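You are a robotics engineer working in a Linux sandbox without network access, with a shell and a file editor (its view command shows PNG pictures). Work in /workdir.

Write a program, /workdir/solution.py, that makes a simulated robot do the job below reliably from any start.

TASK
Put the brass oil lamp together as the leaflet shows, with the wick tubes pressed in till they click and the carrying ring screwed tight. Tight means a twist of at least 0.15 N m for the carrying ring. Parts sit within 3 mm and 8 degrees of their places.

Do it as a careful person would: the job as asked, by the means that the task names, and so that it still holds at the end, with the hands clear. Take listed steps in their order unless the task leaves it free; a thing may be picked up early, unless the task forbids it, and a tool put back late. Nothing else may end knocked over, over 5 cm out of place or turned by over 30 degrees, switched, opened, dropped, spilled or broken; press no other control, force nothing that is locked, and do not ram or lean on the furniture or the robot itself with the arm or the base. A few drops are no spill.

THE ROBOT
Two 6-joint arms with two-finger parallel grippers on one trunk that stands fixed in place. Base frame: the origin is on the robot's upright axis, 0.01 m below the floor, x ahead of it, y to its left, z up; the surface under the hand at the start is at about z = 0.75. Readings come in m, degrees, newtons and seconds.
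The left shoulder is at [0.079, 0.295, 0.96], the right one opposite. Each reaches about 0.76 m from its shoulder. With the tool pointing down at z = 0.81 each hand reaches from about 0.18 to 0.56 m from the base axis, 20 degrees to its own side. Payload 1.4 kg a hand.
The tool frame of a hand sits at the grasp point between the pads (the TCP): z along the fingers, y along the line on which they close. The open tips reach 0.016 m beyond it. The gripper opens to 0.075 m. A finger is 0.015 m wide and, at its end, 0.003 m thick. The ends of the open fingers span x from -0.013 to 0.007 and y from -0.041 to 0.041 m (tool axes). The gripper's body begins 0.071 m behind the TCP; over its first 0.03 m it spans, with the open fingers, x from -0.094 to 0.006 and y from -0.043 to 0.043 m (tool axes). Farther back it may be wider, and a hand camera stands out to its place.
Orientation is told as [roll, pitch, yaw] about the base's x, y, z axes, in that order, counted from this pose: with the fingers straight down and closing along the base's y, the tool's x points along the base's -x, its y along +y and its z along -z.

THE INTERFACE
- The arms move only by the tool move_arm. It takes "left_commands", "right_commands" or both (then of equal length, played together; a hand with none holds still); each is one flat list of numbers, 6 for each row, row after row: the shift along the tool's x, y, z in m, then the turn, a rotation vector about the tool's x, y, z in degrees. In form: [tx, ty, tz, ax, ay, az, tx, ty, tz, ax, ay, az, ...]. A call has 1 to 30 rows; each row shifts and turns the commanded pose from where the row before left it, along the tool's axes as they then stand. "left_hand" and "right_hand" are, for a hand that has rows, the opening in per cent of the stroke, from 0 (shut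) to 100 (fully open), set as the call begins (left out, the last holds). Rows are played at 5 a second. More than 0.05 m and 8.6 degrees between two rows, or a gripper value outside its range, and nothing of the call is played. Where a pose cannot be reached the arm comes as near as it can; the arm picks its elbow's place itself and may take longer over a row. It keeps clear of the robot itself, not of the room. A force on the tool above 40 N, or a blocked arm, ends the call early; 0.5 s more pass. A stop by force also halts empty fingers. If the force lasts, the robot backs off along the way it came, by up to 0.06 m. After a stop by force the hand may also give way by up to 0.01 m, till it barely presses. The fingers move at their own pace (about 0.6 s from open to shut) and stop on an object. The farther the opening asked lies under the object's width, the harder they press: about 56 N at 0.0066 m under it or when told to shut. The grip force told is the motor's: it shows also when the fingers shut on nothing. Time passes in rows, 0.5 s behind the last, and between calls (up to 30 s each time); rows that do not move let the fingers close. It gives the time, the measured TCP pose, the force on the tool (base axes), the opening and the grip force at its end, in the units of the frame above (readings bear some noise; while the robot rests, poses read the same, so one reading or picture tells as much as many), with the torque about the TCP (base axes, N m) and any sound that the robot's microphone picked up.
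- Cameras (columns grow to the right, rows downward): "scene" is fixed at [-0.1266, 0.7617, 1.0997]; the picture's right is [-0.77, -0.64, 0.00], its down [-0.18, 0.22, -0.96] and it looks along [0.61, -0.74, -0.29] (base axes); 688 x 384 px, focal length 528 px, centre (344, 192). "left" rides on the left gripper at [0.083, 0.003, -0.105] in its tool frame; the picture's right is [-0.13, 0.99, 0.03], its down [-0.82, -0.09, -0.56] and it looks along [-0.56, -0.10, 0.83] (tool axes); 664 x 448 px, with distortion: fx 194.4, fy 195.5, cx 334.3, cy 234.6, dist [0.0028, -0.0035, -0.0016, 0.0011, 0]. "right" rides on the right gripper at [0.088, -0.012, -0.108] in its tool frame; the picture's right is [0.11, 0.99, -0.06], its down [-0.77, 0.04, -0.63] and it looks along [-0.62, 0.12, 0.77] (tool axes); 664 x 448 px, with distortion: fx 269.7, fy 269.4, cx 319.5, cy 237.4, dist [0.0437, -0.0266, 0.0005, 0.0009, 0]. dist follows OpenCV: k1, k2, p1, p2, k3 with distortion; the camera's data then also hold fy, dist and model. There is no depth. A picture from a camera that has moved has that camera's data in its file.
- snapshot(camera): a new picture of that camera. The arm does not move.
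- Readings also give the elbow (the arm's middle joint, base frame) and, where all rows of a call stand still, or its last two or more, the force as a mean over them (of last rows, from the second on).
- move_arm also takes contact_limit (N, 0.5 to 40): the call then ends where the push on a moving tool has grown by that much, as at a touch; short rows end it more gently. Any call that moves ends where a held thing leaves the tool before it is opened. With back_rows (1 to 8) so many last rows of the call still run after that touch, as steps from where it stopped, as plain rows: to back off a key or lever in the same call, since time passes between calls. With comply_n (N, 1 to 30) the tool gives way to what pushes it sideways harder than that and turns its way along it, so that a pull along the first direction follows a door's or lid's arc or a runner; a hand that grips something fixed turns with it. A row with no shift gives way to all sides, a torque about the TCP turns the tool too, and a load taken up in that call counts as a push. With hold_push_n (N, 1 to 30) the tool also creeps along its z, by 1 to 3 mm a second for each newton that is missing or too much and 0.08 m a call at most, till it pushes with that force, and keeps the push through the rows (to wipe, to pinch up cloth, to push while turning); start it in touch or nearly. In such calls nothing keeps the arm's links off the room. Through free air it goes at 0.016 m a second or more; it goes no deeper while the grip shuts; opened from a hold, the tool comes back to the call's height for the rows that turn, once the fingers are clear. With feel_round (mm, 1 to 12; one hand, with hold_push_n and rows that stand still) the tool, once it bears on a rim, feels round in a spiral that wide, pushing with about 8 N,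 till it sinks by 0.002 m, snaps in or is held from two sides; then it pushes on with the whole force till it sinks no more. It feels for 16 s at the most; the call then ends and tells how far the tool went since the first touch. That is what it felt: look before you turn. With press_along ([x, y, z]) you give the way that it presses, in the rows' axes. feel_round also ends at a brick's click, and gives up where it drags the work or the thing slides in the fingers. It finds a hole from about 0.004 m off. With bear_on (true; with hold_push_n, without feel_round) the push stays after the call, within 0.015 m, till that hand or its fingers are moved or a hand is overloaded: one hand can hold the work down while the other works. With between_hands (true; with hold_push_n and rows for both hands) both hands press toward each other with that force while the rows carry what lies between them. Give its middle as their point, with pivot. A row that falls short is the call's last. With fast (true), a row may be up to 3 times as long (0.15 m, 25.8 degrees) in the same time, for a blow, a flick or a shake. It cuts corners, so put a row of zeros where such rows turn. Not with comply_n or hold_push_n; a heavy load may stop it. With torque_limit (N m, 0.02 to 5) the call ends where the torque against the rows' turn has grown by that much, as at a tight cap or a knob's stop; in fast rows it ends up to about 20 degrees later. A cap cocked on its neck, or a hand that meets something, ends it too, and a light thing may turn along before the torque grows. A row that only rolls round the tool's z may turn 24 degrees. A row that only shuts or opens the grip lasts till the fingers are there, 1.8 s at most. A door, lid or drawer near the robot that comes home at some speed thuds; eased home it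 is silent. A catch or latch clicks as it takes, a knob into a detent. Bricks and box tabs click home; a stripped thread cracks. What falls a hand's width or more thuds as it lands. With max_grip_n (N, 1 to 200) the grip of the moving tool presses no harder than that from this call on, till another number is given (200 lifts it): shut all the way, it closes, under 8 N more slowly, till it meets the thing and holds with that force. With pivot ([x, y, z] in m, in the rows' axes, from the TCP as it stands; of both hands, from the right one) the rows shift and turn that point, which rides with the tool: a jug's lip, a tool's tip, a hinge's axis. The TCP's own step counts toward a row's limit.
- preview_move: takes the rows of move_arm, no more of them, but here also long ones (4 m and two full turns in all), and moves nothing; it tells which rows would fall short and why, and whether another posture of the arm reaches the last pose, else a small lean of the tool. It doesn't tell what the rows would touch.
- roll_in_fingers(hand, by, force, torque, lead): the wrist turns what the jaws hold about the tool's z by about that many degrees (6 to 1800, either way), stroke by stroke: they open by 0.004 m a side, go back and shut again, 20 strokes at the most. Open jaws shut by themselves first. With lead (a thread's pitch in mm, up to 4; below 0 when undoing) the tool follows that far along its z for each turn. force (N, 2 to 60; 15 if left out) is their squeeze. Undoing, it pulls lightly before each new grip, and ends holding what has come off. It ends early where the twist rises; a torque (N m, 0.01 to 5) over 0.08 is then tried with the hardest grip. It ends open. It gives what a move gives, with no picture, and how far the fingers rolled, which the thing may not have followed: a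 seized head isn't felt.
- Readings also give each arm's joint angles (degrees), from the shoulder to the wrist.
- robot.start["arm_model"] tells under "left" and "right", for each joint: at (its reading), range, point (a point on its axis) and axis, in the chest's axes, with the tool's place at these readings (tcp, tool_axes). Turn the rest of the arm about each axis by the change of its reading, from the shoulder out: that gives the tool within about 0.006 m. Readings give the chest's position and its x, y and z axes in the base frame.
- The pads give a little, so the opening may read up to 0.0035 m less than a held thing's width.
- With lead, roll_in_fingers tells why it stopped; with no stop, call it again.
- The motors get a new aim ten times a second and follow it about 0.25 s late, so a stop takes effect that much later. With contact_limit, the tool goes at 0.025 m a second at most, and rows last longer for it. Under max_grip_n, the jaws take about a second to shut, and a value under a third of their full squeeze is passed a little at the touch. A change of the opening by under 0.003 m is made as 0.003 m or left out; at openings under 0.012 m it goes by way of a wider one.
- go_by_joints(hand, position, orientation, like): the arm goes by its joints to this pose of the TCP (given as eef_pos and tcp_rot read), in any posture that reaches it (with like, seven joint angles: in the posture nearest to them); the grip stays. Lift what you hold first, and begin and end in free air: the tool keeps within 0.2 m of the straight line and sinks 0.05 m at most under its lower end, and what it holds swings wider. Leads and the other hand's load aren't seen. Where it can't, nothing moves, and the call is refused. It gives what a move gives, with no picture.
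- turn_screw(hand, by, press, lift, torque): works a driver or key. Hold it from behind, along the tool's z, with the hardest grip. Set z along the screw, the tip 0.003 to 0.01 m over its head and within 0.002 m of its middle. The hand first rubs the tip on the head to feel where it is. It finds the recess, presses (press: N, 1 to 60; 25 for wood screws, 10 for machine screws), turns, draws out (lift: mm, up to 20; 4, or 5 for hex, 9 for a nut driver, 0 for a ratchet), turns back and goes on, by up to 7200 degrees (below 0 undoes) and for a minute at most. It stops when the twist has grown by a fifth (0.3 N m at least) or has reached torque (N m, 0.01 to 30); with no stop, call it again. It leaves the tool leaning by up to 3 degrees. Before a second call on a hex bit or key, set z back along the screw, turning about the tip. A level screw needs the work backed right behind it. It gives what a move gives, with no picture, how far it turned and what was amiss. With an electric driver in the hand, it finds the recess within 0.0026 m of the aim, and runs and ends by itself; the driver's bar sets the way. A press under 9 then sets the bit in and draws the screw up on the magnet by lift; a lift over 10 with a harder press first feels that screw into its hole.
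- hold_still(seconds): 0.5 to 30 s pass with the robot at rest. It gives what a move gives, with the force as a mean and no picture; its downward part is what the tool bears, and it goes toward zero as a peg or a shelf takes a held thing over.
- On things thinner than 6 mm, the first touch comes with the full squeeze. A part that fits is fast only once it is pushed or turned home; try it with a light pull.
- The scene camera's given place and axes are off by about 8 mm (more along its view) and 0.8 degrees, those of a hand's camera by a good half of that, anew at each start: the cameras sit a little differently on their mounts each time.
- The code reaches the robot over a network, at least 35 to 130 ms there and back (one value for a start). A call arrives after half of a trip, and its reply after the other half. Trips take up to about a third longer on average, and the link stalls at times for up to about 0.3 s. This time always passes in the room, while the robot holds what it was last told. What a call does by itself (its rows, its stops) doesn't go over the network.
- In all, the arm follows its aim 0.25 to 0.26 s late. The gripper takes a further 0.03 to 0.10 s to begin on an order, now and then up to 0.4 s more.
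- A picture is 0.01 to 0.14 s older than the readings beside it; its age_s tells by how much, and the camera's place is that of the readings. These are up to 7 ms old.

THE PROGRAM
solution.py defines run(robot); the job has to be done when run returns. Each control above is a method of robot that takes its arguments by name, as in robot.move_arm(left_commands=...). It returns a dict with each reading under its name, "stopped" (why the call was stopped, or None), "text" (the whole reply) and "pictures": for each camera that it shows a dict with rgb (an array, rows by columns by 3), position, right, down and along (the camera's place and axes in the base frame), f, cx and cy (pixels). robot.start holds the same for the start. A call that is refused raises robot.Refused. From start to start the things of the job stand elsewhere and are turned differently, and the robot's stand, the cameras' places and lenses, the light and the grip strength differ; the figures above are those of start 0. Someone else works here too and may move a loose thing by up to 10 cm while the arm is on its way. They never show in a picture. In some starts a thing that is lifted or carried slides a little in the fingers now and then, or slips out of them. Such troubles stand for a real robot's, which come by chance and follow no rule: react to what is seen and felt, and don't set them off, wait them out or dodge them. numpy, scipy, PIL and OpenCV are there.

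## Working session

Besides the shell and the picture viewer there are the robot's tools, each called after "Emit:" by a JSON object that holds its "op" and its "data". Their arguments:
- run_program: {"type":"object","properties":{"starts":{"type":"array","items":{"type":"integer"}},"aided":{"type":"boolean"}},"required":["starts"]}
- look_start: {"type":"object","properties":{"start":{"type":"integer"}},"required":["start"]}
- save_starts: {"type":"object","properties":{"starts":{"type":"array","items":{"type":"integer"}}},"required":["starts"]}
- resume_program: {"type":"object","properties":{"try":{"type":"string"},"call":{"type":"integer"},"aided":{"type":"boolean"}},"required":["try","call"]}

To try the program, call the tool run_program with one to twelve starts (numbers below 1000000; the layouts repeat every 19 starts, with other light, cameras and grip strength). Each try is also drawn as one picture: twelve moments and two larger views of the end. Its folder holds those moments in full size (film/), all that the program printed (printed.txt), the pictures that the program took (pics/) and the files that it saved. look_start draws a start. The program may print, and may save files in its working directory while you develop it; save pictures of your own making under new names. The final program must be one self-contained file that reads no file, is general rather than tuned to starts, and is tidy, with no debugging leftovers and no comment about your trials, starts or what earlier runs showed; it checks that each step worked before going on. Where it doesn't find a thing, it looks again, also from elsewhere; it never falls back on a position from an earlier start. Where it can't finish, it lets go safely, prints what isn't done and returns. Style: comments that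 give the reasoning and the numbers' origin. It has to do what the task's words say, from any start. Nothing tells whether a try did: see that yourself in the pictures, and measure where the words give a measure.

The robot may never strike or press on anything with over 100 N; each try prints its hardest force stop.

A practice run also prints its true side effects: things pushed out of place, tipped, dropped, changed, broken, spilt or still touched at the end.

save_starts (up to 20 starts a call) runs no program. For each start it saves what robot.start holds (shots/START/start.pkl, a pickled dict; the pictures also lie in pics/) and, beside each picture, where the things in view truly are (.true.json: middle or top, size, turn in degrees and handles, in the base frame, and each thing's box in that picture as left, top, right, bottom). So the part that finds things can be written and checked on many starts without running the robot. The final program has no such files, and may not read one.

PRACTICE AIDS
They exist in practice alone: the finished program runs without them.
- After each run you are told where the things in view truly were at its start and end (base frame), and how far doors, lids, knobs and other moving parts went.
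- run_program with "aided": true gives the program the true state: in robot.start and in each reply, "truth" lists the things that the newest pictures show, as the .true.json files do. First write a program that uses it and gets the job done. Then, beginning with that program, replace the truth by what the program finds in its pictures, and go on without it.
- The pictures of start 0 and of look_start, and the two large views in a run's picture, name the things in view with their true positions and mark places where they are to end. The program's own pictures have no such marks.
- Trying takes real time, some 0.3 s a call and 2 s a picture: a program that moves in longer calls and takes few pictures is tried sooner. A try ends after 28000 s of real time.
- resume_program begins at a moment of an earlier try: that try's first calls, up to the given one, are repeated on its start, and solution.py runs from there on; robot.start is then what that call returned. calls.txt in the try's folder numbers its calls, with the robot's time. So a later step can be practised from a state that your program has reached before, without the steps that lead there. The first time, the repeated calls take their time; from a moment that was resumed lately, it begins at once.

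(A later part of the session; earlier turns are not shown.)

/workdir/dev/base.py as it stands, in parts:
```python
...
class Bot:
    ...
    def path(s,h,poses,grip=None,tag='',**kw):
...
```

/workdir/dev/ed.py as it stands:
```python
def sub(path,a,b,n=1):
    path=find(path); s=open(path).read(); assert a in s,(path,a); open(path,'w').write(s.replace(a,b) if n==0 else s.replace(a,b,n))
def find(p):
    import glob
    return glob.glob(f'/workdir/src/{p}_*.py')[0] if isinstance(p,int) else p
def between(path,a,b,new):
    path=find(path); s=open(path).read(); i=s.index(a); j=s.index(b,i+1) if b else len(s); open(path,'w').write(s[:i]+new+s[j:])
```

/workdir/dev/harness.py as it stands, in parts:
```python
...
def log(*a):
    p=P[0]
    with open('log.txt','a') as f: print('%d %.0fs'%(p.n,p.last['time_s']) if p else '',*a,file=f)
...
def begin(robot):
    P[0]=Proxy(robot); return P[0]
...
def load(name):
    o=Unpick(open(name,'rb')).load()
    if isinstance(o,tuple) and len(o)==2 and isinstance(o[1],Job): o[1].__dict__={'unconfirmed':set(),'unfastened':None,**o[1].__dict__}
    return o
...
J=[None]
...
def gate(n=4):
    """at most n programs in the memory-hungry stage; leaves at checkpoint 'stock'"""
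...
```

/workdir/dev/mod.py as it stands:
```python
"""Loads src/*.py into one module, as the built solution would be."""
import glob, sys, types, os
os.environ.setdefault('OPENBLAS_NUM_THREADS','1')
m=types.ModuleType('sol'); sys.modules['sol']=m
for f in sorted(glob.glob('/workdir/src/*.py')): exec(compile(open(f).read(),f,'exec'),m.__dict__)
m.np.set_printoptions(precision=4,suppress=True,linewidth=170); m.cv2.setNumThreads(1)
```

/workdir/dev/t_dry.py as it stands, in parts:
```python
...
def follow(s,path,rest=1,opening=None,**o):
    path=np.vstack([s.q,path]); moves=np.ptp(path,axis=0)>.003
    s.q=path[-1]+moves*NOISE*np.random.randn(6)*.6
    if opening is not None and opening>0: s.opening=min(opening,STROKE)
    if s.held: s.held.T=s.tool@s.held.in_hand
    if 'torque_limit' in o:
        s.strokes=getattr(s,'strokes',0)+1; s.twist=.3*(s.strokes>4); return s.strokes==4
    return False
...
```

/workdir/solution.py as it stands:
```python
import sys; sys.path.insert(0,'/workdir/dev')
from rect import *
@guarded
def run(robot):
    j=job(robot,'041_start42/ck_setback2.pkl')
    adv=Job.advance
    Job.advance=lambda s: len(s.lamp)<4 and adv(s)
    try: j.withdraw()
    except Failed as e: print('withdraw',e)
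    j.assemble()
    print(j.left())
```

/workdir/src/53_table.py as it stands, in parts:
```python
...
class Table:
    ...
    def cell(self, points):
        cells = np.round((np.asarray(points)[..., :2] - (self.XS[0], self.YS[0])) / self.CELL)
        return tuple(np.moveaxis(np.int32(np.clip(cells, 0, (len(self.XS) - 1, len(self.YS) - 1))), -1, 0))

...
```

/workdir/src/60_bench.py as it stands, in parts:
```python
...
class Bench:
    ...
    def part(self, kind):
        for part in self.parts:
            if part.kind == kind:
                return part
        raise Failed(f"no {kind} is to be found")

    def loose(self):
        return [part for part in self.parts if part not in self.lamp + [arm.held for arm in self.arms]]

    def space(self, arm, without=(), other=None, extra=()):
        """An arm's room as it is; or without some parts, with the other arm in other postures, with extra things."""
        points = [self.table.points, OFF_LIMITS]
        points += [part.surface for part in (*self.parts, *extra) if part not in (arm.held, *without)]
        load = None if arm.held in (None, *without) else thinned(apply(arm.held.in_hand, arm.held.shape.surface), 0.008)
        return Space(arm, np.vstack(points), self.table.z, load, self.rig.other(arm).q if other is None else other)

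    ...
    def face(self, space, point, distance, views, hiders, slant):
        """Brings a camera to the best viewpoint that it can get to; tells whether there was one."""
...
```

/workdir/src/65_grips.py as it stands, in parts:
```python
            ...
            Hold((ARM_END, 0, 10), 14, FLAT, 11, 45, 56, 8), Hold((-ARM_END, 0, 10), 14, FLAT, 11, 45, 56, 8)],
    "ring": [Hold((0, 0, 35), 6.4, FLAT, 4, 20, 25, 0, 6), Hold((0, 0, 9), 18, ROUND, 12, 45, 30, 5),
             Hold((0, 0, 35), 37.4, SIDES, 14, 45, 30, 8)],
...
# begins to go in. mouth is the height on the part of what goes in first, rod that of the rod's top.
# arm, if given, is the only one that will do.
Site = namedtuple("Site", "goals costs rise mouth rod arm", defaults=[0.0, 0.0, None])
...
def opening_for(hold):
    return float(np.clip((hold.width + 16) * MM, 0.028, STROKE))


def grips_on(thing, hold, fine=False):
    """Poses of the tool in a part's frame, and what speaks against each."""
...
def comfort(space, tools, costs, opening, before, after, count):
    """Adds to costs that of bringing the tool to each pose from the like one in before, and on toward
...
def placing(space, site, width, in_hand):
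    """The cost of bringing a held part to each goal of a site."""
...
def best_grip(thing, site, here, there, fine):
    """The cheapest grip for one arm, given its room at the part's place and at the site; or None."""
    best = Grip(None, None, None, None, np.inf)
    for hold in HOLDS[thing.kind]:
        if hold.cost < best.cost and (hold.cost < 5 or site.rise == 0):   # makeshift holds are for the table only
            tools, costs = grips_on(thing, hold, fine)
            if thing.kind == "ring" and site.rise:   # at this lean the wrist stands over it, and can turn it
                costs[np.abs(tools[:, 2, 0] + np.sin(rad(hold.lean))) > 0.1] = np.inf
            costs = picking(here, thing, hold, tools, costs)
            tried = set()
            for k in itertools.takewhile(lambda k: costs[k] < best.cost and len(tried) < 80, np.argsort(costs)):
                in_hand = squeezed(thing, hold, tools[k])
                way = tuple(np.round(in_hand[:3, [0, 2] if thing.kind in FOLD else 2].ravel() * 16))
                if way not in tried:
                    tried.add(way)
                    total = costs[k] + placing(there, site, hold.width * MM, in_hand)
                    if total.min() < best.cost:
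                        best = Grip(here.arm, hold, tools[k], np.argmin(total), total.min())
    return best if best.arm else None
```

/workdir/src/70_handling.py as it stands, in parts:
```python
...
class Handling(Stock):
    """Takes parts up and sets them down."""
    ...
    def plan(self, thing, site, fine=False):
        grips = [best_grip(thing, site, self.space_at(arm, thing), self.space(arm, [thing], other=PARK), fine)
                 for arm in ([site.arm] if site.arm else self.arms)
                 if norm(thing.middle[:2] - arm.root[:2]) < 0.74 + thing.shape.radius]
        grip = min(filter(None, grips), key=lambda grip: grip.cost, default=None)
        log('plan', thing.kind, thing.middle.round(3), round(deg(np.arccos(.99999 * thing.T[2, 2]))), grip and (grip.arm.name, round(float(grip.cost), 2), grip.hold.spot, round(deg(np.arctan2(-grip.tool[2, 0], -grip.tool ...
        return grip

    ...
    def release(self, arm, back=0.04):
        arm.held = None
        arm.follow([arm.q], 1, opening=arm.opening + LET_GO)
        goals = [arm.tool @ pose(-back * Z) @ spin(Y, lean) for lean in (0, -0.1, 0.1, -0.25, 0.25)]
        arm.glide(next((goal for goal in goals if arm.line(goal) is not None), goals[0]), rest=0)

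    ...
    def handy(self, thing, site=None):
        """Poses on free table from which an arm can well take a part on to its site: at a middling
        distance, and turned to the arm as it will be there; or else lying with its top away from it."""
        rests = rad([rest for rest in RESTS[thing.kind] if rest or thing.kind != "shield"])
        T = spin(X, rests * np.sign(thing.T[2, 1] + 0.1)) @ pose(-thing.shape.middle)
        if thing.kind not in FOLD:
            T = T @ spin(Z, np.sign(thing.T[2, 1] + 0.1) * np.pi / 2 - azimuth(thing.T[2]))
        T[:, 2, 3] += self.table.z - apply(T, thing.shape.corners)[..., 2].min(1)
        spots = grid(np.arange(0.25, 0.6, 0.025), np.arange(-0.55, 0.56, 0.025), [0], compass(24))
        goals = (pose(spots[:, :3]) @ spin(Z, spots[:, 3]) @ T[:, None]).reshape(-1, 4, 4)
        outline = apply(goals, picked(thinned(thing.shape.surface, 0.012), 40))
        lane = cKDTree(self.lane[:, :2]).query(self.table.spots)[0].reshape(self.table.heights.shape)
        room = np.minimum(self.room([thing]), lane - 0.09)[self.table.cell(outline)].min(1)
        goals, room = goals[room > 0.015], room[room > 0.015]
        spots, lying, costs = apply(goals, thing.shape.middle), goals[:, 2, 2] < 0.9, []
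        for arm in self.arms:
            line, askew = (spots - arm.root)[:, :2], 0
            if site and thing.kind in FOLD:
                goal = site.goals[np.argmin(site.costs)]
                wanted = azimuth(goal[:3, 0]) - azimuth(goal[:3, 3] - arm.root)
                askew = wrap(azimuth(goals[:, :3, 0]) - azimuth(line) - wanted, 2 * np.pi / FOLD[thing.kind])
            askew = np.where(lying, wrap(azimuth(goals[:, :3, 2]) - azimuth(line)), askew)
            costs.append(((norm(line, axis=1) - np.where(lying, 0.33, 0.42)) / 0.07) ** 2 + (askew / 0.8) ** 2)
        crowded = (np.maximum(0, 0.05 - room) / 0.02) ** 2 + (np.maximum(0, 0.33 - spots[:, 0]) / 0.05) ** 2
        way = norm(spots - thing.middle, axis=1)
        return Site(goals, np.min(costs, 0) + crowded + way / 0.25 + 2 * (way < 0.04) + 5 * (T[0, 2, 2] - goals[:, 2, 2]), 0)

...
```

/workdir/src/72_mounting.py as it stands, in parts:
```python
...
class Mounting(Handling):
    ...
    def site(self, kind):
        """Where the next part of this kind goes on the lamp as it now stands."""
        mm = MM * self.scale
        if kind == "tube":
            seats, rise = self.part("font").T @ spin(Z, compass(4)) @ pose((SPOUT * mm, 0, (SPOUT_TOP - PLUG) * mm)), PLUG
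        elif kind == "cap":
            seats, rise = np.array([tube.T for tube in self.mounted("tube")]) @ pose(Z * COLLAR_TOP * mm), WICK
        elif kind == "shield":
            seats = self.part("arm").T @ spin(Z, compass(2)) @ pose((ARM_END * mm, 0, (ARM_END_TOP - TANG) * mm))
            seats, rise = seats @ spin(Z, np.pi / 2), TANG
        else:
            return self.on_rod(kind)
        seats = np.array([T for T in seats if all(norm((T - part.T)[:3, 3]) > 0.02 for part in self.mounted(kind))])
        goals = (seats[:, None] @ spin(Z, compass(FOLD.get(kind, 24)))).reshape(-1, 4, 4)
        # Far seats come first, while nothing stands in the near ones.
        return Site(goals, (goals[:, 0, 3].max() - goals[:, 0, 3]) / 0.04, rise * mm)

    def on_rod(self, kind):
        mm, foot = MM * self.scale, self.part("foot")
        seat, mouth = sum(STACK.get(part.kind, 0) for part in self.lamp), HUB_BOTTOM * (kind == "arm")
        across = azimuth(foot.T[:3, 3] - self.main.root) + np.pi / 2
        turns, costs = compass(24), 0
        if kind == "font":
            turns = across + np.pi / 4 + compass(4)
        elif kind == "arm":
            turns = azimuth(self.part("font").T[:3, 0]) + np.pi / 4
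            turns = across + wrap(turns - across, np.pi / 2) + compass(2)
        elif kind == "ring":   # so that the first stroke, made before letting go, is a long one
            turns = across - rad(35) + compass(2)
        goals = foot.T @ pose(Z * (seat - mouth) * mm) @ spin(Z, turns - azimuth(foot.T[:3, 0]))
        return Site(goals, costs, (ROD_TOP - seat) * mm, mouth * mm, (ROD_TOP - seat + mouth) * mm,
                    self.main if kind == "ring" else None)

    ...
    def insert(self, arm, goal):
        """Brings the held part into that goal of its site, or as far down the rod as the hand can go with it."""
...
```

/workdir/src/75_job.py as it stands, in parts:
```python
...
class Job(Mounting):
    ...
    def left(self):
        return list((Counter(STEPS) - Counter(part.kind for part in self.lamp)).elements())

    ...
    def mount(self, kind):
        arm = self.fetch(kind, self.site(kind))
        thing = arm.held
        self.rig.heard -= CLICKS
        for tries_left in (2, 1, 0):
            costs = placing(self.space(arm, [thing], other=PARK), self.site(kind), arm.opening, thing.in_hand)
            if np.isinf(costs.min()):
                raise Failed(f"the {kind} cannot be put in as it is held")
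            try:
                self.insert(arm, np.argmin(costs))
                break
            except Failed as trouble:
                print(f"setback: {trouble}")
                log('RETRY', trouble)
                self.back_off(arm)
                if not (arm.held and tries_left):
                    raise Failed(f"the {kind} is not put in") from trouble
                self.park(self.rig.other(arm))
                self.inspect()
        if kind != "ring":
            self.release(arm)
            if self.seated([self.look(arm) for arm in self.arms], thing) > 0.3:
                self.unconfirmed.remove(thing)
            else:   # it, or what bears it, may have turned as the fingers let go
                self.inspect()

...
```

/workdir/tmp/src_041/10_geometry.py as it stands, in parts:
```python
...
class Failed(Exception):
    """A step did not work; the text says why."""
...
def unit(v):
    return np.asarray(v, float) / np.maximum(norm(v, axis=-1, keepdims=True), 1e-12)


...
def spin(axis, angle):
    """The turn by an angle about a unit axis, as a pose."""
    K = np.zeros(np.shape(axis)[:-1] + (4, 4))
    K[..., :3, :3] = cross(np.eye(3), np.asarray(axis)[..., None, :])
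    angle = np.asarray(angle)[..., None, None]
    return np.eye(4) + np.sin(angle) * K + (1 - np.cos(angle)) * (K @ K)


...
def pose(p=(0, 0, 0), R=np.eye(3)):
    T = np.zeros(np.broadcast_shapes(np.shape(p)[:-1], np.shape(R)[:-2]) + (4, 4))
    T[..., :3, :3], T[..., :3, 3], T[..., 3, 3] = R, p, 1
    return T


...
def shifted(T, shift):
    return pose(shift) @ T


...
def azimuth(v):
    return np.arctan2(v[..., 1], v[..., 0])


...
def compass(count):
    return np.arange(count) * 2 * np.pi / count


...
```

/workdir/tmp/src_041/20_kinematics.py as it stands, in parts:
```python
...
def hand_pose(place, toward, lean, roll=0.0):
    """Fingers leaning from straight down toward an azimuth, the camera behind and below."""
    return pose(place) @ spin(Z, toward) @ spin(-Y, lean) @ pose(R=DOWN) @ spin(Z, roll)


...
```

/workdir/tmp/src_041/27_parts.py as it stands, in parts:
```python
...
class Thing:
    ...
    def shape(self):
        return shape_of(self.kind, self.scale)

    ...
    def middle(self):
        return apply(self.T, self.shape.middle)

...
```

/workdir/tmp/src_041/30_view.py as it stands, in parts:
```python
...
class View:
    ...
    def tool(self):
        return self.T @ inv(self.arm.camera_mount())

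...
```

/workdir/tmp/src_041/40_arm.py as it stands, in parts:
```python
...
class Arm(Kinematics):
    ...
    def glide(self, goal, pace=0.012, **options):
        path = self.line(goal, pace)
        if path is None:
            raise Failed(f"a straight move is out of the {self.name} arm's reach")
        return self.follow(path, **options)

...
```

```bash
cd /workdir
cat dev/t_odd.py | head -40; grep -h "left the tool" -B12 runs/03[789]_*/log.txt runs/041_*/log.txt | grep " plan \|left the tool" | cut -c1-90 | tail -40
```

```text
"""plans for parts lying in each rest at random places"""
from rect import *
sol.log=lambda*a:None
np.random.seed(1)
for kind,ck,tilts in (('shield','16',[94]),('shield','17',[94]),('ring','15',[95]),('arm','14',[85]),('lid','13',[135]),('baluster','01',[88,102]),('tube','05',[0])):
  if sys.argv[1:] and kind not in sys.argv: continue
  for run in ('037_start0','038_start4','038_start8'):
    for tilt in tilts:
        n,j=load(f'/workdir/runs/{run}/ck_{ck}.pkl'); t=[p for p in j.loose() if p.kind==kind][0]
        room=j.room([t])
        while 1:
            p=np.r_[np.random.uniform(.3,.55),np.random.uniform(-.4,.4),0]
            if room[j.table.cell(p)]>t.shape.radius+.01: break
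        t.T=pose(p)@spin(Z,np.random.uniform(0,7))@spin(X,rad(tilt))@pose(-t.shape.middle); t.T=shifted(t.T,Z*(j.table.z-t.lowest))
        site=j.site(kind); s=f'{kind} {tilt} {run}'; t0=time.time()
        for bear in (7,12,1e9,1e9):
            g=j.plan(t,site)
            if g: s+=' [site %s %.1f %s lean %d]'%(g.arm.name[0],g.cost,g.hold.spot,deg(np.arctan2(-g.tool[2,0],-g.tool[2,2])))
            if g and g.cost<bear: break
            h=j.handy(t,site); g=j.plan(t,h) or j.plan(t,h,True)
            if not g: s+=' NONE'; break
            t.T=h.goals[g.goal]; s+=' move %.1f %s ->%d'%(g.cost,g.hold.spot,deg(np.arccos(t.T[2,2]*.99999)))
        print(s,'%.0fs'%(time.time()-t0))
498 787s     move_arm {'stopped': 'stopped in row 13 (right hand): the held thing left the
498 787s RETRY the right arm was stopped: stopped in row 13 (right hand): the held thing l
503 792s SETBACK the right arm was stopped: stopped in row 13 (right hand): the held thing
289 509s plan dish [0.478 0.424 0.76 ] ('left', 0.64, (0, 0, 15), 48, array([ 0.378, -0.05
298 522s     move_arm {'stopped': 'stopped in row 5 (left hand): the held thing left the t
298 522s SETBACK the left arm was stopped: stopped in row 5 (left hand): the held thing le
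535 917s plan tube [0.556 0.203 0.738] 90 ('left', 3.8, (0, 0, 15.5), -42, array([ 0.411, 
535 917s plan tube [0.621 0.056 0.737] 90 None
535 917s plan tube [ 0.644 -0.074  0.737] 90 None
544 934s plan tube [0.556 0.203 0.738] 90 ('left', 3.8, (0, 0, 15.5), -42, array([ 0.411, 
552 948s     move_arm {'stopped': 'stopped in row 5 (left hand): the held thing left the t
552 948s SETBACK the left arm was stopped: stopped in row 5 (left hand): the held thing le
369 658s plan ball [ 0.504 -0.252  0.756] 0 ('right', 0.55, (0, 0, 11), 48, array([ 0.381,
381 678s     move_arm {'stopped': 'stopped in row 6 (right hand): the held thing left the 
381 678s RETRY the right arm was stopped: stopped in row 6 (right hand): the held thing le
380 648s plan font [ 0.466 -0.26   0.749] 0 ('right', 0.06, (0, 0, 22), 36, array([ 0.38 ,
392 668s     move_arm {'stopped': 'stopped in row 6 (right hand): the held thing left the 
392 668s RETRY the right arm was stopped: stopped in row 6 (right hand): the held thing le
742 1212s plan cap [0.396 0.04  0.762] 0 ('left', 0.95, (0, 0, 9), 36, array([0.387, 0.002
742 1212s plan cap [0.35  0.311 0.762] 0 ('left', 0.44, (0, 0, 9), 24, array([0.387, 0.002
742 1212s plan cap [0.564 0.282 0.762] 0 ('left', 0.36, (0, 0, 9), 24, array([0.387, 0.002
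750 1230s plan cap [0.564 0.283 0.762] 0 ('left', 0.36, (0, 0, 9), 24, array([0.387, 0.002
762 1250s     move_arm {'stopped': 'stopped in row 6 (left hand): the held thing left the 
762 1250s SETBACK the left arm was stopped: stopped in row 6 (left hand): the held thing l
916 1469s plan cap [0.57  0.303 0.757] 90 ('left', 3.95, (0, 0, 9), 83, array([ 0.321, -0.
935 1498s     go_by_joints {'stopped': 'stopped (left hand): the held thing left the tool;
1193 1984s plan lid [0.336 0.206 0.754] 0 ('right', 0.34, (0, 0, 17), 28, array([ 0.379, -
1206 2009s     move_arm {'stopped': 'stopped in row 6 (right hand): the held thing left th
1206 2009s RETRY the right arm was stopped: stopped in row 6 (right hand): the held thing 
199 348s plan baluster [ 0.486 -0.259  0.764] 0 ('right', 0.66, (0, 0, 43), 60, array([ 0.
206 360s     move_arm {'stopped': 'stopped in row 5 (right hand): the held thing left the 
206 360s SETBACK the right arm was stopped: stopped in row 5 (right hand): the held thing 
328 548s plan ball [ 0.676 -0.271  0.752] 0 ('right', 0.63, (0, 0, 11), 44, array([ 0.361,
339 565s     move_arm {'stopped': 'stopped in row 6 (right hand): the held thing left the 
339 565s SETBACK the right arm was stopped: stopped in row 6 (right hand): the held thing 
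1330 2205s plan cap [ 0.615 -0.052  0.755] 0 ('right', 0.66, (0, 0, 9), 32, array([ 0.353,
1330 2205s plan cap [0.658 0.133 0.755] 0 ('left', 0.72, (0, 0, 9), 36, array([ 0.353, -0.
1338 2222s plan cap [ 0.615 -0.052  0.755] 0 ('right', 0.69, (0, 0, 9), 32, array([ 0.353,
1351 2244s     move_arm {'stopped': 'stopped in row 9 (right hand): the held thing left th
1351 2244s RETRY the right arm was stopped: stopped in row 9 (right hand): the held thing 
```

```bash
cd /workdir/dev; (timeout 500 python t_odd.py ring arm lid > ../tmp/oddB.txt 2>&1 &); timeout 500 python t_odd.py shield; sleep 20; cat ../tmp/oddB.txt
```

```text
shield 94 037_start0 [site l 7.2 (0, 0, 15) lean 66] move 5.0 (0, 0, 15) ->93 [site l 7.2 (0, 0, 15) lean 66] 10s
shield 94 038_start4 move 5.0 (0, 0, 15) ->93 move 4.8 (0, 0, 15) ->93 move 4.9 (0, 0, 15) ->93 move 4.8 (0, 0, 15) ->93 14s
shield 94 038_start8 move 4.9 (0, 0, 15) ->93 [site l 10.0 (0, 0, 15) lean 70] 9s
shield 94 037_start0 [site l 5.0 (0, 0, 15) lean 66] 2s
shield 94 038_start4 move 6.1 (0, 0, 15) ->93 move 4.8 (0, 0, 15) ->93 move 4.8 (0, 0, 15) ->93 move 4.8 (0, 0, 15) ->93 15s
shield 94 038_start8 move 5.6 (0, 0, 15) ->93 move 6.6 (0, 0, 15) ->93 move 5.0 (0, 0, 15) ->93 move 6.6 (0, 0, 15) ->93 16s
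```

```bash
cd /workdir/dev; cat ../tmp/oddB.txt; cat > t_lying.py <<'E'
from rect import *
sol.log=lambda*a:None
leans=np.r_[np.arange(-72,-35,6),np.arange(42,91,6)]
print('leans',leans)
fmt=lambda v:' '.join('%3.0f'%x if np.isfinite(x) else '  .' for x in v)
first=True
for run in ('037_start0','038_start4','038_start8','041_start50','041_start54','041_start41','041_start44','041_start56','041_start52'):
    n,j=load(f'/workdir/runs/{run}/ck_16.pkl'); t=[p for p in j.loose() if p.kind=='shield'][0]
    site=j.site('shield')
    print(run,'main',j.main.name,j.lamp[0].middle.round(2))
    for hold in HOLDS['shield'][1:]:
        ih=[inv(hand_pose(np.array(hold.spot)*MM*t.scale,np.pi/2,rad(l))@pose(MM*(X*hold.aside-Z*hold.depth))) for l in leans]
        for arm in j.arms:
            sp=j.space(arm,[t],other=PARK)
            c=np.array([placing(sp,site._replace(costs=0),hold.width*MM,h).reshape(2,2).min(1) for h in ih])
            for k in (0,1):
                if np.isfinite(c[:,k]).any(): print('  ',hold.spot[2],arm.name[0],'seat x=%.2f'%site.goals[2*k][0,3],fmt(c[:,k]))
        if first:
            t2=copy.copy(t); t2.T=t.T@spin(X,rad(94)); H=j.handy(t2)
            for arm in j.arms:
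                sp=j.space(arm,[t],other=PARK)
                out=[]
                for h in ih:
                    best=np.inf
                    for flip in (0,np.pi):
                        tools=H.goals@spin(Z,flip)@inv(h)
                        if tools[0,2,2]>0: continue
                        best=min(best,comfort(sp,tools,np.zeros(len(tools)),opening_for(hold),tools@pose(-.04*Z),shifted(tools,.04*Z),100).min())
                    out.append(best)
                print('  ',hold.spot[2],arm.name[0],'PICK       ',fmt(out))
    first=False
E
timeout 570 python t_lying.py
```

```text
leans [-72 -66 -60 -54 -48 -42 -36  42  48  54  60  66  72  78  84  90]
037_start0 main right [ 0.37 -0.14  0.85]
   15 l seat x=0.33   .   .   .   .   .   .   .   0   0   0   0   0   1   2   3   .
   15 l PICK          .   .   .   .   .   .   .   .   .   .   0   0   0   0   0   0
   15 r PICK          .   .   .   .   .   .   .   .   .   .   0   0   0   0   0   0
   45 l seat x=0.33   .   .   .   .   .   .   .   0   0   0   0   0   0   1   2   3
   45 l seat x=0.41   .   .   .   .   .   .   .   .   5   3   .   .   .   .   .   .
   45 r seat x=0.33   .   .   .   .   .   .   .   3   3   3   .   .   .   .   .   .
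   45 r seat x=0.41   .   .   .   .   .   .   .   4   5   6   .   .   .   .   .   .
   45 l PICK          0   0   0   0   0   0   .   .   .   .   .   .   .   .   .   0
   45 r PICK          0   0   0   0   0   0   .   .   .   .   .   .   .   .   .   0
038_start4 main right [ 0.36 -0.06  0.84]
   15 l seat x=0.31   .   .   .   .   .   .   .   0   0   1   2   4   .   .   .   .
   15 l seat x=0.42   .   .   .   .   .   .   .   3   .   .   .   .   .   .   .   .
   15 r seat x=0.31   .   .   .   .   .   .   .   4   .   .   .   .   .   .   .   .
   15 r seat x=0.42   .   .   .   .   .   .   .   5   .   .   .   .   .   .   .   .
   45 l seat x=0.31   .   .   .   .   .   .   .   0   0   0   1   2   3   .   .   .
   45 l seat x=0.42   .   .   .   .   .   .   .   3   3   3   .   .   .   .   .   .
   45 r seat x=0.31   .   .   .   .   .   .   .   3   3   3   .   .   .   .   .   .
   45 r seat x=0.42   .   .   .   .   .   .   .   4   5   8   .   .   .   .   .   .
038_start8 main right [ 0.4  -0.05  0.84]
   15 l seat x=0.34   .   .   .   .   .   .   .   0   0   0   1   2   3   .   .   .
   45 l seat x=0.34   .   .   .   .   .   .   .   0   0   0   0   1   2   3   .   .
   45 l seat x=0.46   .   .   .   .   .   .   .   3   3   3   .   .   .   .   .   .
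   45 r seat x=0.34   .   .   .   .   .   .   .   3   3   3   .   .   .   .   .   .
   45 r seat x=0.46   .   .   .   .   .   .   .   4   5   6   .   .   .   .   .   .
041_start50 main right [ 0.4  -0.16  0.85]
   15 l seat x=0.37   .   .   .   .   .   .   .   0   0   0   0   0   0   0   0   1
   15 r seat x=0.43   .   .   .   .   .   .   .   4   .   .   .   .   .   .   .   .
   15 r seat x=0.37   .   .   .   .   .   .   .   3   .   .   .   .   .   .   .   .
   45 l seat x=0.43   .   .   .   .   .   .   .   .   .   .   3   .   .   .   .   .
   45 l seat x=0.37   .   .   .   .   .   .   .   0   0   0   0   0   0   0   0   0
   45 r seat x=0.43   .   .   .   .   .   .   .   4   5   8   .   .   .   .   .   .
   45 r seat x=0.37   .   .   .   .   .   .   .   3   3   3   3   .   .   .   .   .
041_start54 main right [ 0.38 -0.08  0.85]
   15 l seat x=0.33   .   .   .   .   .   .   .   0   0   0   0   1   3   4   .   .
   15 l seat x=0.43   .   .   .   .   .   .   .   3   .   .   .   .   .   .   .   .
   15 r seat x=0.33   .   .   .   .   .   .   .   3   .   .   .   .   .   .   .   .
   15 r seat x=0.43   .   .   .   .   .   .   .   4   .   .   .   .   .   .   .   .
   45 l seat x=0.33   .   .   .   .   .   .   .   0   0   0   0   1   2   3   .   .
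   45 l seat x=0.43   .   .   .   .   .   .   .   3   3   3   3   .   .   .   .   .
   45 r seat x=0.33   .   .   .   .   .   .   .   3   3   3   3   .   .   .   .   .
   45 r seat x=0.43   .   .   .   .   .   .   .   4   5   8   .   .   .   .   .   .
041_start41 main right [ 0.38 -0.07  0.85]
   15 l seat x=0.33   .   .   .   .   .   .   .   0   0   0   1   2   3   .   .   .
   15 l seat x=0.43   .   .   .   .   .   .   .   3   .   .   .   .   .   .   .   .
   15 r seat x=0.33   .   .   .   .   .   .   .   3   .   .   .   .   .   .   .   .
   15 r seat x=0.43   .   .   .   .   .   .   .   4   .   .   .   .   .   .   .   .
   45 l seat x=0.33   .   .   .   .   .   .   .   0   0   0   0   1   2   3   .   .
   45 l seat x=0.43   .   .   .   .   .   .   .   3   3   3   3   .   .   .   .   .
   45 r seat x=0.33   .   .   .   .   .   .   .   3   3   3   3   .   .   .   .   .
   45 r seat x=0.43   .   .   .   .   .   .   .   4   5   6   .   .   .   .   .   .
041_start44 main right [ 0.4  -0.07  0.85]
   15 l seat x=0.36   .   .   .   .   .   .   .   0   0   0   0   0   1   2   2   .
   15 l seat x=0.44   .   .   .   .   .   .   .   3   .   .   .   .   .   .   .   .
   15 r seat x=0.36   .   .   .   .   .   .   .   3   .   .   .   .   .   .   .   .
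   15 r seat x=0.44   .   .   .   .   .   .   .   4   .   .   .   .   .   .   .   .
   45 l seat x=0.36   .   .   .   .   .   .   .   0   0   0   0   0   0   1   2   3
   45 l seat x=0.44   .   .   .   .   .   .   .   4   3   3   .   .   .   .   .   .
   45 r seat x=0.36   .   .   .   .   .   .   .   3   3   3   3   .   .   .   .   .
   45 r seat x=0.44   .   .   .   .   .   .   .   7   .   .   .   .   .   .   .   .
041_start56 main right [ 0.36 -0.15  0.85]
   15 l seat x=0.32   .   .   .   .   .   .   .   0   0   0   0   0   1   2   3   .
   15 l seat x=0.40   .   .   .   .   .   .   .   5   .   .   .   .   .   .   .   .
   15 r seat x=0.32   .   .   .   .   .   .   .   3   .   .   .   .   .   .   .   .
   15 r seat x=0.40   .   .   .   .   .   .   .   4   .   .   .   .   .   .   .   .
   45 l seat x=0.32   .   .   .   .   .   .   .   0   0   0   0   0   0   1   2   3
   45 l seat x=0.40   .   .   .   .   .   .   .   .   3   3   3   .   .   .   .   .
   45 r seat x=0.32   .   .   .   .   .   .   .   3   3   3   .   .   .   .   .   .
   45 r seat x=0.40   .   .   .   .   .   .   .   4   5   6   7   .   .   .   .   .
041_start52 main right [ 0.38 -0.05  0.84]
   15 l seat x=0.34   .   .   .   .   .   .   .   0   0   0   1   1   3   .   .   .
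   15 l seat x=0.43   .   .   .   .   .   .   .   3   .   .   .   .   .   .   .   .
   15 r seat x=0.34   .   .   .   .   .   .   .   3   .   .   .   .   .   .   .   .
   15 r seat x=0.43   .   .   .   .   .   .   .   4   .   .   .   .   .   .   .   .
   45 l seat x=0.34   .   .   .   .   .   .   .   0   0   0   0   1   1   3   .   .
   45 l seat x=0.43   .   .   .   .   .   .   .   3   3   3   3   .   .   .   .   .
   45 r seat x=0.34   .   .   .   .   .   .   .   3   3   3   3   .   .   .   .   .
   45 r seat x=0.43   .   .   .   .   .   .   .   7   .   .   .   .   .   .   .   .
```

```bash
cd /workdir/dev; cat ../tmp/oddB.txt; PYTHONPATH=. python - <<'E'
from ed import *
sub(70,'''            line, askew = (spots - arm.root)[:, :2], 0
''','''            line, askew, unfit = (spots - arm.root)[:, :2], 0, False
''')
sub(70,'''2 * np.pi / FOLD[thing.kind])
''','''2 * np.pi / FOLD[thing.kind])
                # A shield that is taken lying goes in with the fingers nearly level, and square to its face.
                unfit = site.arm not in (None, arm) or thing.kind == "shield" and abs(np.cos(wanted)) > 0.7
''')
sub(70,'''/ 0.07) ** 2 + (askew / 0.8) ** 2)''','''/ 0.07) ** 2 + (askew / 0.8) ** 2 + 20 * unfit)''')
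E
cat > t_odd2.py <<'E'
"""plans for a part lying at random places: kind ck tilt runs..."""
from rect import *
sol.log=lambda*a:None
np.random.seed(2)
kind,ck,tilt=sys.argv[1:4]; tilt=float(tilt)
for run in sys.argv[4:]:
        n,j=load(f'/workdir/runs/{run}/ck_{ck}.pkl'); t=[p for p in j.loose() if p.kind==kind][0]
        room=j.room([t])
        while 1:
            p=np.r_[np.random.uniform(.3,.55),np.random.uniform(-.4,.4),0]
            if room[j.table.cell(p)]>t.shape.radius+.01: break
        t.T=pose(p)@spin(Z,np.random.uniform(0,7))@spin(X,rad(tilt))@pose(-t.shape.middle); t.T=shifted(t.T,Z*(j.table.z-t.lowest))
        site=j.site(kind); s=f'{kind} {run} seat dx {site.goals[0][0,3]-j.lamp[0].middle[0]:.2f} at {p[:2].round(2)}'; t0=time.time()
        for bear in (7,12,1e9,1e9):
            g=j.plan(t,site)
            if g: s+=' [site %s %.1f %s lean %d]'%(g.arm.name[0],g.cost,g.hold.spot[2],deg(np.arctan2(-g.tool[2,0],-g.tool[2,2])))
            if g and g.cost<bear: break
            h=j.handy(t,site); g=j.plan(t,h) or j.plan(t,h,True)
            if not g: s+=' NONE'; break
            t.T=h.goals[g.goal]; s+=' move %s %.1f %s ->%d %s az%d'%(g.arm.name[0],g.cost,g.hold.spot[2],deg(np.arccos(t.T[2,2]*.99999)),t.middle[:2].round(2),deg(azimuth(t.T[:3,2])))
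        else: s+=' FAIL'
        print(s,'%.0fs'%(time.time()-t0),flush=True)
E
(timeout 500 python t_odd2.py shield 17 94 041_start50 041_start54 041_start41 041_start44 041_start46> ../tmp/oddB.txt 2>&1 &); timeout 500 python t_odd2.py shield 17 94 037_start0 038_start4 038_start8 041_start56 041_start52 038_start4; cat ../tmp/oddB.txt
```

```text
shield 037_start0 seat dx -0.04 at [0.35 0.1 ] [site l 5.0 15 lean 66] 5s
shield 038_start4 seat dx -0.05 at [ 0.43 -0.29] move r 8.2 15 ->93 [0.33 0.1 ] az-45 move l 6.6 15 ->93 [0.4  0.35] az14 [site l 10.5 15 lean 66] 30s
shield 038_start8 seat dx -0.06 at [0.35 0.23] [site l 6.3 15 lean 66] 4s
shield 041_start56 seat dx -0.04 at [0.32 0.  ] move r 6.1 15 ->93 [0.33 0.08] az-45 [site l 5.1 15 lean 70] 18s
shield 041_start52 seat dx -0.05 at [ 0.36 -0.31] move r 6.4 15 ->93 [0.33 0.13] az-30 [site l 6.8 15 lean 70] 14s
shield 038_start4 seat dx -0.05 at [ 0.45 -0.27] move r 10.1 45 ->93 [0.33 0.1 ] az-45 move l 6.6 15 ->93 [0.4  0.35] az14 [site l 10.5 15 lean 66] 18s
shield 041_start50 seat dx -0.03 at [ 0.41 -0.38] move r 9.3 45 ->93 [0.38 0.1 ] az-45 [site l 4.5 15 lean 78] 14s
shield 041_start54 seat dx -0.05 at [ 0.38 -0.24] move r 9.2 15 ->93 [0.35 0.1 ] az-30 [site l 6.7 15 lean 70] 17s
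shield 041_start41 seat dx -0.05 at [0.46 0.02] move l 6.2 15 ->93 [0.35 0.1 ] az-30 [site l 7.6 15 lean 74] 16s
shield 041_start44 seat dx -0.04 at [ 0.33 -0.22] move r 7.3 15 ->93 [0.35 0.1 ] az-30 [site l 5.9 15 lean 74] 14s
shield 041_start46 seat dx -0.04 at [0.5  0.06] move l 6.5 15 ->93 [0.35 0.13] az-30 [site l 5.9 15 lean 70] 10s
```

```bash
cd /workdir/dev; PYTHONPATH=. python - <<'E'
from ed import *
sub(72,'''        # Far seats come first, while nothing stands in the near ones.
        return Site(goals, (goals[:, 0, 3].max() - goals[:, 0, 3]) / 0.04, rise * mm)''','''        # Far seats come first, while nothing stands in the near ones; a fallen shield can only get to the near one.
        return Site(goals, (goals[:, 0, 3].max() - goals[:, 0, 3]) / (0.015 if kind == "shield" else 0.04), rise * mm)''')
E
(timeout 300 python t_odd2.py ring 15 95 041_start50 041_start54 041_start41 041_start44 041_start46 038_start4 > ../tmp/oddB.txt 2>&1 &); timeout 150 python t_odd2.py arm 14 85 037_start0 038_start4 038_start8;  timeout 150 python t_odd2.py lid 13 135 037_start0; timeout 150 python t_odd2.py lid 13 180 037_start0; cat ../tmp/oddB.txt
cd ..; python - <<'E'
import sys; sys.path.insert(0,'/workdir/dev')
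from harness import *
for r in ('041_start52','041_start54'): print(r,[load(f'/workdir/runs/{r}/ck_{c}.pkl')[0] for c in (13,14,15,16,17)])
E
```

```text
arm 037_start0 seat dx 0.00 at [ 0.51 -0.  ] [site r 11.3 40 lean 53] move r 8.1 40 ->0 [0.45 0.1 ] az0 [site l 0.2 35 lean 36] 13s
arm 038_start4 seat dx -0.00 at [ 0.45 -0.22] [site r 7.2 40 lean 61] move r 7.1 40 ->0 [ 0.5 -0.2] az0 [site r 0.2 35 lean 28] 10s
arm 038_start8 seat dx -0.00 at [0.48 0.13] [site l 16.2 40 lean 85] move l 11.7 40 ->85 [0.35 0.18] az0 [site l 9.9 40 lean 79] 13s
lid 037_start0 seat dx 0.00 at [ 0.44 -0.05] move l 13.4 17 ->134 [0.33 0.1 ] az-30 move l 13.0 17 ->134 [0.38 0.13] az-14 move l 12.8 17 ->134 [0.33 0.13] az-30 move l 12.8 17 ->134 [0.33 0.08] az-45 FAIL 87s
lid 037_start0 seat dx 0.00 at [ 0.44 -0.05] move l 20.4 1.5 ->134 [0.33 0.1 ] az-45 move l 13.0 17 ->134 [0.38 0.13] az-14 move l 12.8 17 ->134 [0.33 0.13] az-30 move l 12.8 17 ->134 [0.33 0.08] az-45 FAIL 84s
ring 95 037_start0 move 12.5 (0, 0, 35) ->0 [site r 3.6 (0, 0, 35) lean 24] 15s
ring 95 038_start4 move 12.7 (0, 0, 9) ->94 move 12.7 (0, 0, 9) ->94 move 12.9 (0, 0, 9) ->94 move 12.7 (0, 0, 9) ->94 55s
ring 95 038_start8ring 041_start41 seat dx 0.00 at [ 0.37 -0.19] move r 15.6 9 ->94 [ 0.4  -0.25] az60 move r 14.0 9 ->94 [ 0.4 -0.3] az0 move r 12.9 9 ->94 [ 0.4  -0.25] az14 move r 13.0 9 ->94 [ 0.4 -0.3] az0 FAIL 55s
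ring 041_start44 seat dx -0.00 at [ 0.45 -0.22] move r 14.7 9 ->94 [ 0.38 -0.22] az14 move r 13.2 9 ->94 [ 0.38 -0.42] az-14 move r 13.1 9 ->94 [ 0.35 -0.48] az-14 move r 12.8 9 ->94 [ 0.38 -0.42] az-14 FAIL 45s
_start0 move 21.1 (0, 0, 19) ->134 move 12.8 (0, 0, 17) ->134 move 12.8 (0, 0, 17) ->134 move 12.8 (0, 0, 17) ->134 116s
lid 135 038_start4 move 20.0 (0, 0, 1.5) ->134 move 12.8 (0, 0, 17) ->134 move 12.8 (0, 0, 17) ->134 move 12.8 (0, 0, 17) ->134 38s
lid 135 038_start8 move 21.0 (0, 0, 1.5) ->134 move 12.9 (0, 0, 17) ->134 move 12.8 (0, 0, 17) ->134 move 12.9 (0, 0, 17) ->134 97s
041_start52 [1040, 1090, 1142, 1291, 1330]
041_start54 [873, 929, 979, 1117, 1192]
```

```bash
cd /workdir/dev; pkill -f t_odd; PYTHONPATH=. python - <<'E'
from ed import *
sub(65,'''    for hold in HOLDS[thing.kind]:
        if hold.cost < best.cost and (hold.cost < 5 or site.rise == 0):   # makeshift holds are for the table only
            tools, costs = grips_on(thing, hold, fine)
            if thing.kind == "ring" and site.rise:   # at this lean the wrist stands over it, and can turn it
''','''    makeshift = site.rise == 0 or thing.kind == "ring" and not site.arm   # whether holds that cost 5 and more will do
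    for hold in HOLDS[thing.kind]:
        if hold.cost < best.cost and (hold.cost < 5 or makeshift):
            tools, costs = grips_on(thing, hold, fine)
            if site.arm:   # at this lean the wrist stands over the ring, and can turn it
''')
sub(65,'''# arm, if given, is the only one that will do.''','''# arm, if given, is the one that is to turn it there.''')
sub(65,'''Hold((0, 0, 9), 18, ROUND, 12, 45, 30, 5)''','''Hold((0, 0, 9), 18, ROUND, 12, 65, 30, 5)''')
sub(72,'''        turns, costs = compass(24), 0
''','''        turns, costs, arm = compass(24), 0, None
''')
sub(72,'''        elif kind == "ring":   # so that the first stroke, made before letting go, is a long one
            turns = across - rad(35) + compass(2)
''','''        elif kind == "ring":   # best so that the first stroke, made before letting go, is a long one
            turns, costs = across - rad(35) + turns, 3 * (np.arange(24) % 12 > 0)
            arm = self.main if self.part("ring").T[2, 2] > 0.9 else None   # a fallen one is just put on, and taken anew
''')
sub(72,'''(ROD_TOP - seat + mouth) * mm,
                    self.main if kind == "ring" else None)''','''(ROD_TOP - seat + mouth) * mm, arm)''')
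sub(75,'''        if kind != "ring":
            self.release(arm)''','''        if kind != "ring" or arm.opening > 0.012:   # the ring, if held by its loop, is kept for turning
            self.release(arm)''')
sub(70,'''        rests = rad([rest for rest in RESTS[thing.kind] if rest or thing.kind != "shield"])
''','''        # A shield cannot stand on the table. A lid that is let go at 60 degrees falls upright.
        rests = rad({"shield": [94], "lid": [0, 60, 135]}.get(thing.kind, RESTS[thing.kind]))
''')
E
(timeout 300 python t_odd2.py ring 15 95 041_start50 041_start54 041_start41 041_start44 041_start46 038_start4 > ../tmp/oddB.txt 2>&1 &);  timeout 200 python t_odd2.py lid 13 135 037_start0 038_start4; timeout 100 python t_odd2.py lid 13 180 037_start0; cat ../tmp/oddB.txt
```

```text
lid 037_start0 seat dx 0.00 at [ 0.44 -0.05] move l 7.7 17 ->60 [0.35 0.05] az-45 [site r 0.4 17 lean 31] 13s
lid 038_start4 seat dx -0.00 at [ 0.38 -0.24] move l 15.0 1.5 ->60 [ 0.35 -0.2 ] az0 [site r 0.4 17 lean 35] 17s
lid 037_start0 seat dx 0.00 at [ 0.44 -0.05] move l 20.4 1.5 ->134 [0.33 0.1 ] az-45 move r 7.0 17 ->60 [0.38 0.13] az-14 [site l 0.7 17 lean 39] 30s
ring 041_start50 seat dx -0.00 at [ 0.41 -0.38] [site r 12.4 9 lean -51] move r 14.4 35 ->0 [ 0.4 -0.5] az0 [site r 0.1 35 lean 20] 21s
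ring 041_start54 seat dx 0.00 at [ 0.38 -0.24] [site l 12.0 9 lean -43] move l 13.8 35 ->0 [0.33 0.08] az0 [site l 1.3 35 lean 28] 22s
```

```bash
cd /workdir/dev; pkill -f t_odd; PYTHONPATH=. python - <<'E'
from ed import *
sub(75,'''        arm = self.fetch(kind, self.site(kind))
''','''        site = self.site(kind)
        arm = self.fetch(kind, site)
''')
sub(75,'''        if kind != "ring" or arm.opening > 0.012:   # the ring, if held by its loop, is kept for turning
''','''        if not site.arm:
''')
E
cat > spill.py <<'E'
import sys; sys.path.insert(0,'/workdir/dev')
from rect import *
PLAN=[['ring','shield'],['ring','arm'],['lid','shield'],['arm','shield','tube'],['ring','font']]
@guarded
def run(robot):
    todo=PLAN[int(os.getcwd().split('start')[-1])%5][:]
    fetch=Handling.fetch
    def spilling(s,kind,site):
        arm=fetch(s,kind,site)
        if kind in todo:
            todo.remove(kind); log('STAGED DROP',kind)
            way=unit((s.lamp[0].middle-arm.held.middle)*(1,1,0))
            with contextlib.suppress(Failed): arm.glide(shifted(arm.tool,.025*way+.02*Z))
            arm.follow([arm.q],2,opening=min(.075,arm.opening+.02))
            raise Failed('staged drop')
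        return arm
    Handling.fetch=spilling
    gate(); sol.run(begin(robot)); log('END',J[0].left())
E
(timeout 400 python t_dry.py 0 9 10 > ../tmp/dryA.txt 2>&1 &) ; timeout 400 python t_dry.py 11 13 15 > ../tmp/dryB.txt 2>&1; sleep 10; cut -c1-110 ../tmp/dryA.txt ../tmp/dryB.txt; cp spill.py ../solution.py; rm -rf ../tmp/src_044; cp -r ../src ../tmp/src_044; df -h /workdir | tail -1
```

```text
layout 0 left 0 cpu 111 takes 20 bal:189/72/136 dis:227/81/120 bal:229/72/121 fon:284/74/113 tub:189/58/113 tu
layout 9 left 0 cpu 97 takes 20 bal:227/72/106 dis:227/72/106 bal:227/72/106 fon:284/58/112 tub:190/58/127 tub
layout 11 left 0 cpu 85 takes 18 bal:227/72/107 dis:228/72/107 bal:226/72/106 fon:284/74/102 tub:190/58/129 tu
layout 13 left 0 cpu 117 takes 19 bal:228/58/132 dis:227/81/108 bal:227/74/105 fon:227/89/95 tub:228/60/120 tu
layout 15 left 0 cpu 97 takes 22 bal:228/74/111 dis:227/74/110 bal:227/80/104 fon:285/74/98 tub:189/58/130 tub
/dev/vda        252G   32G   50G  40% /
```

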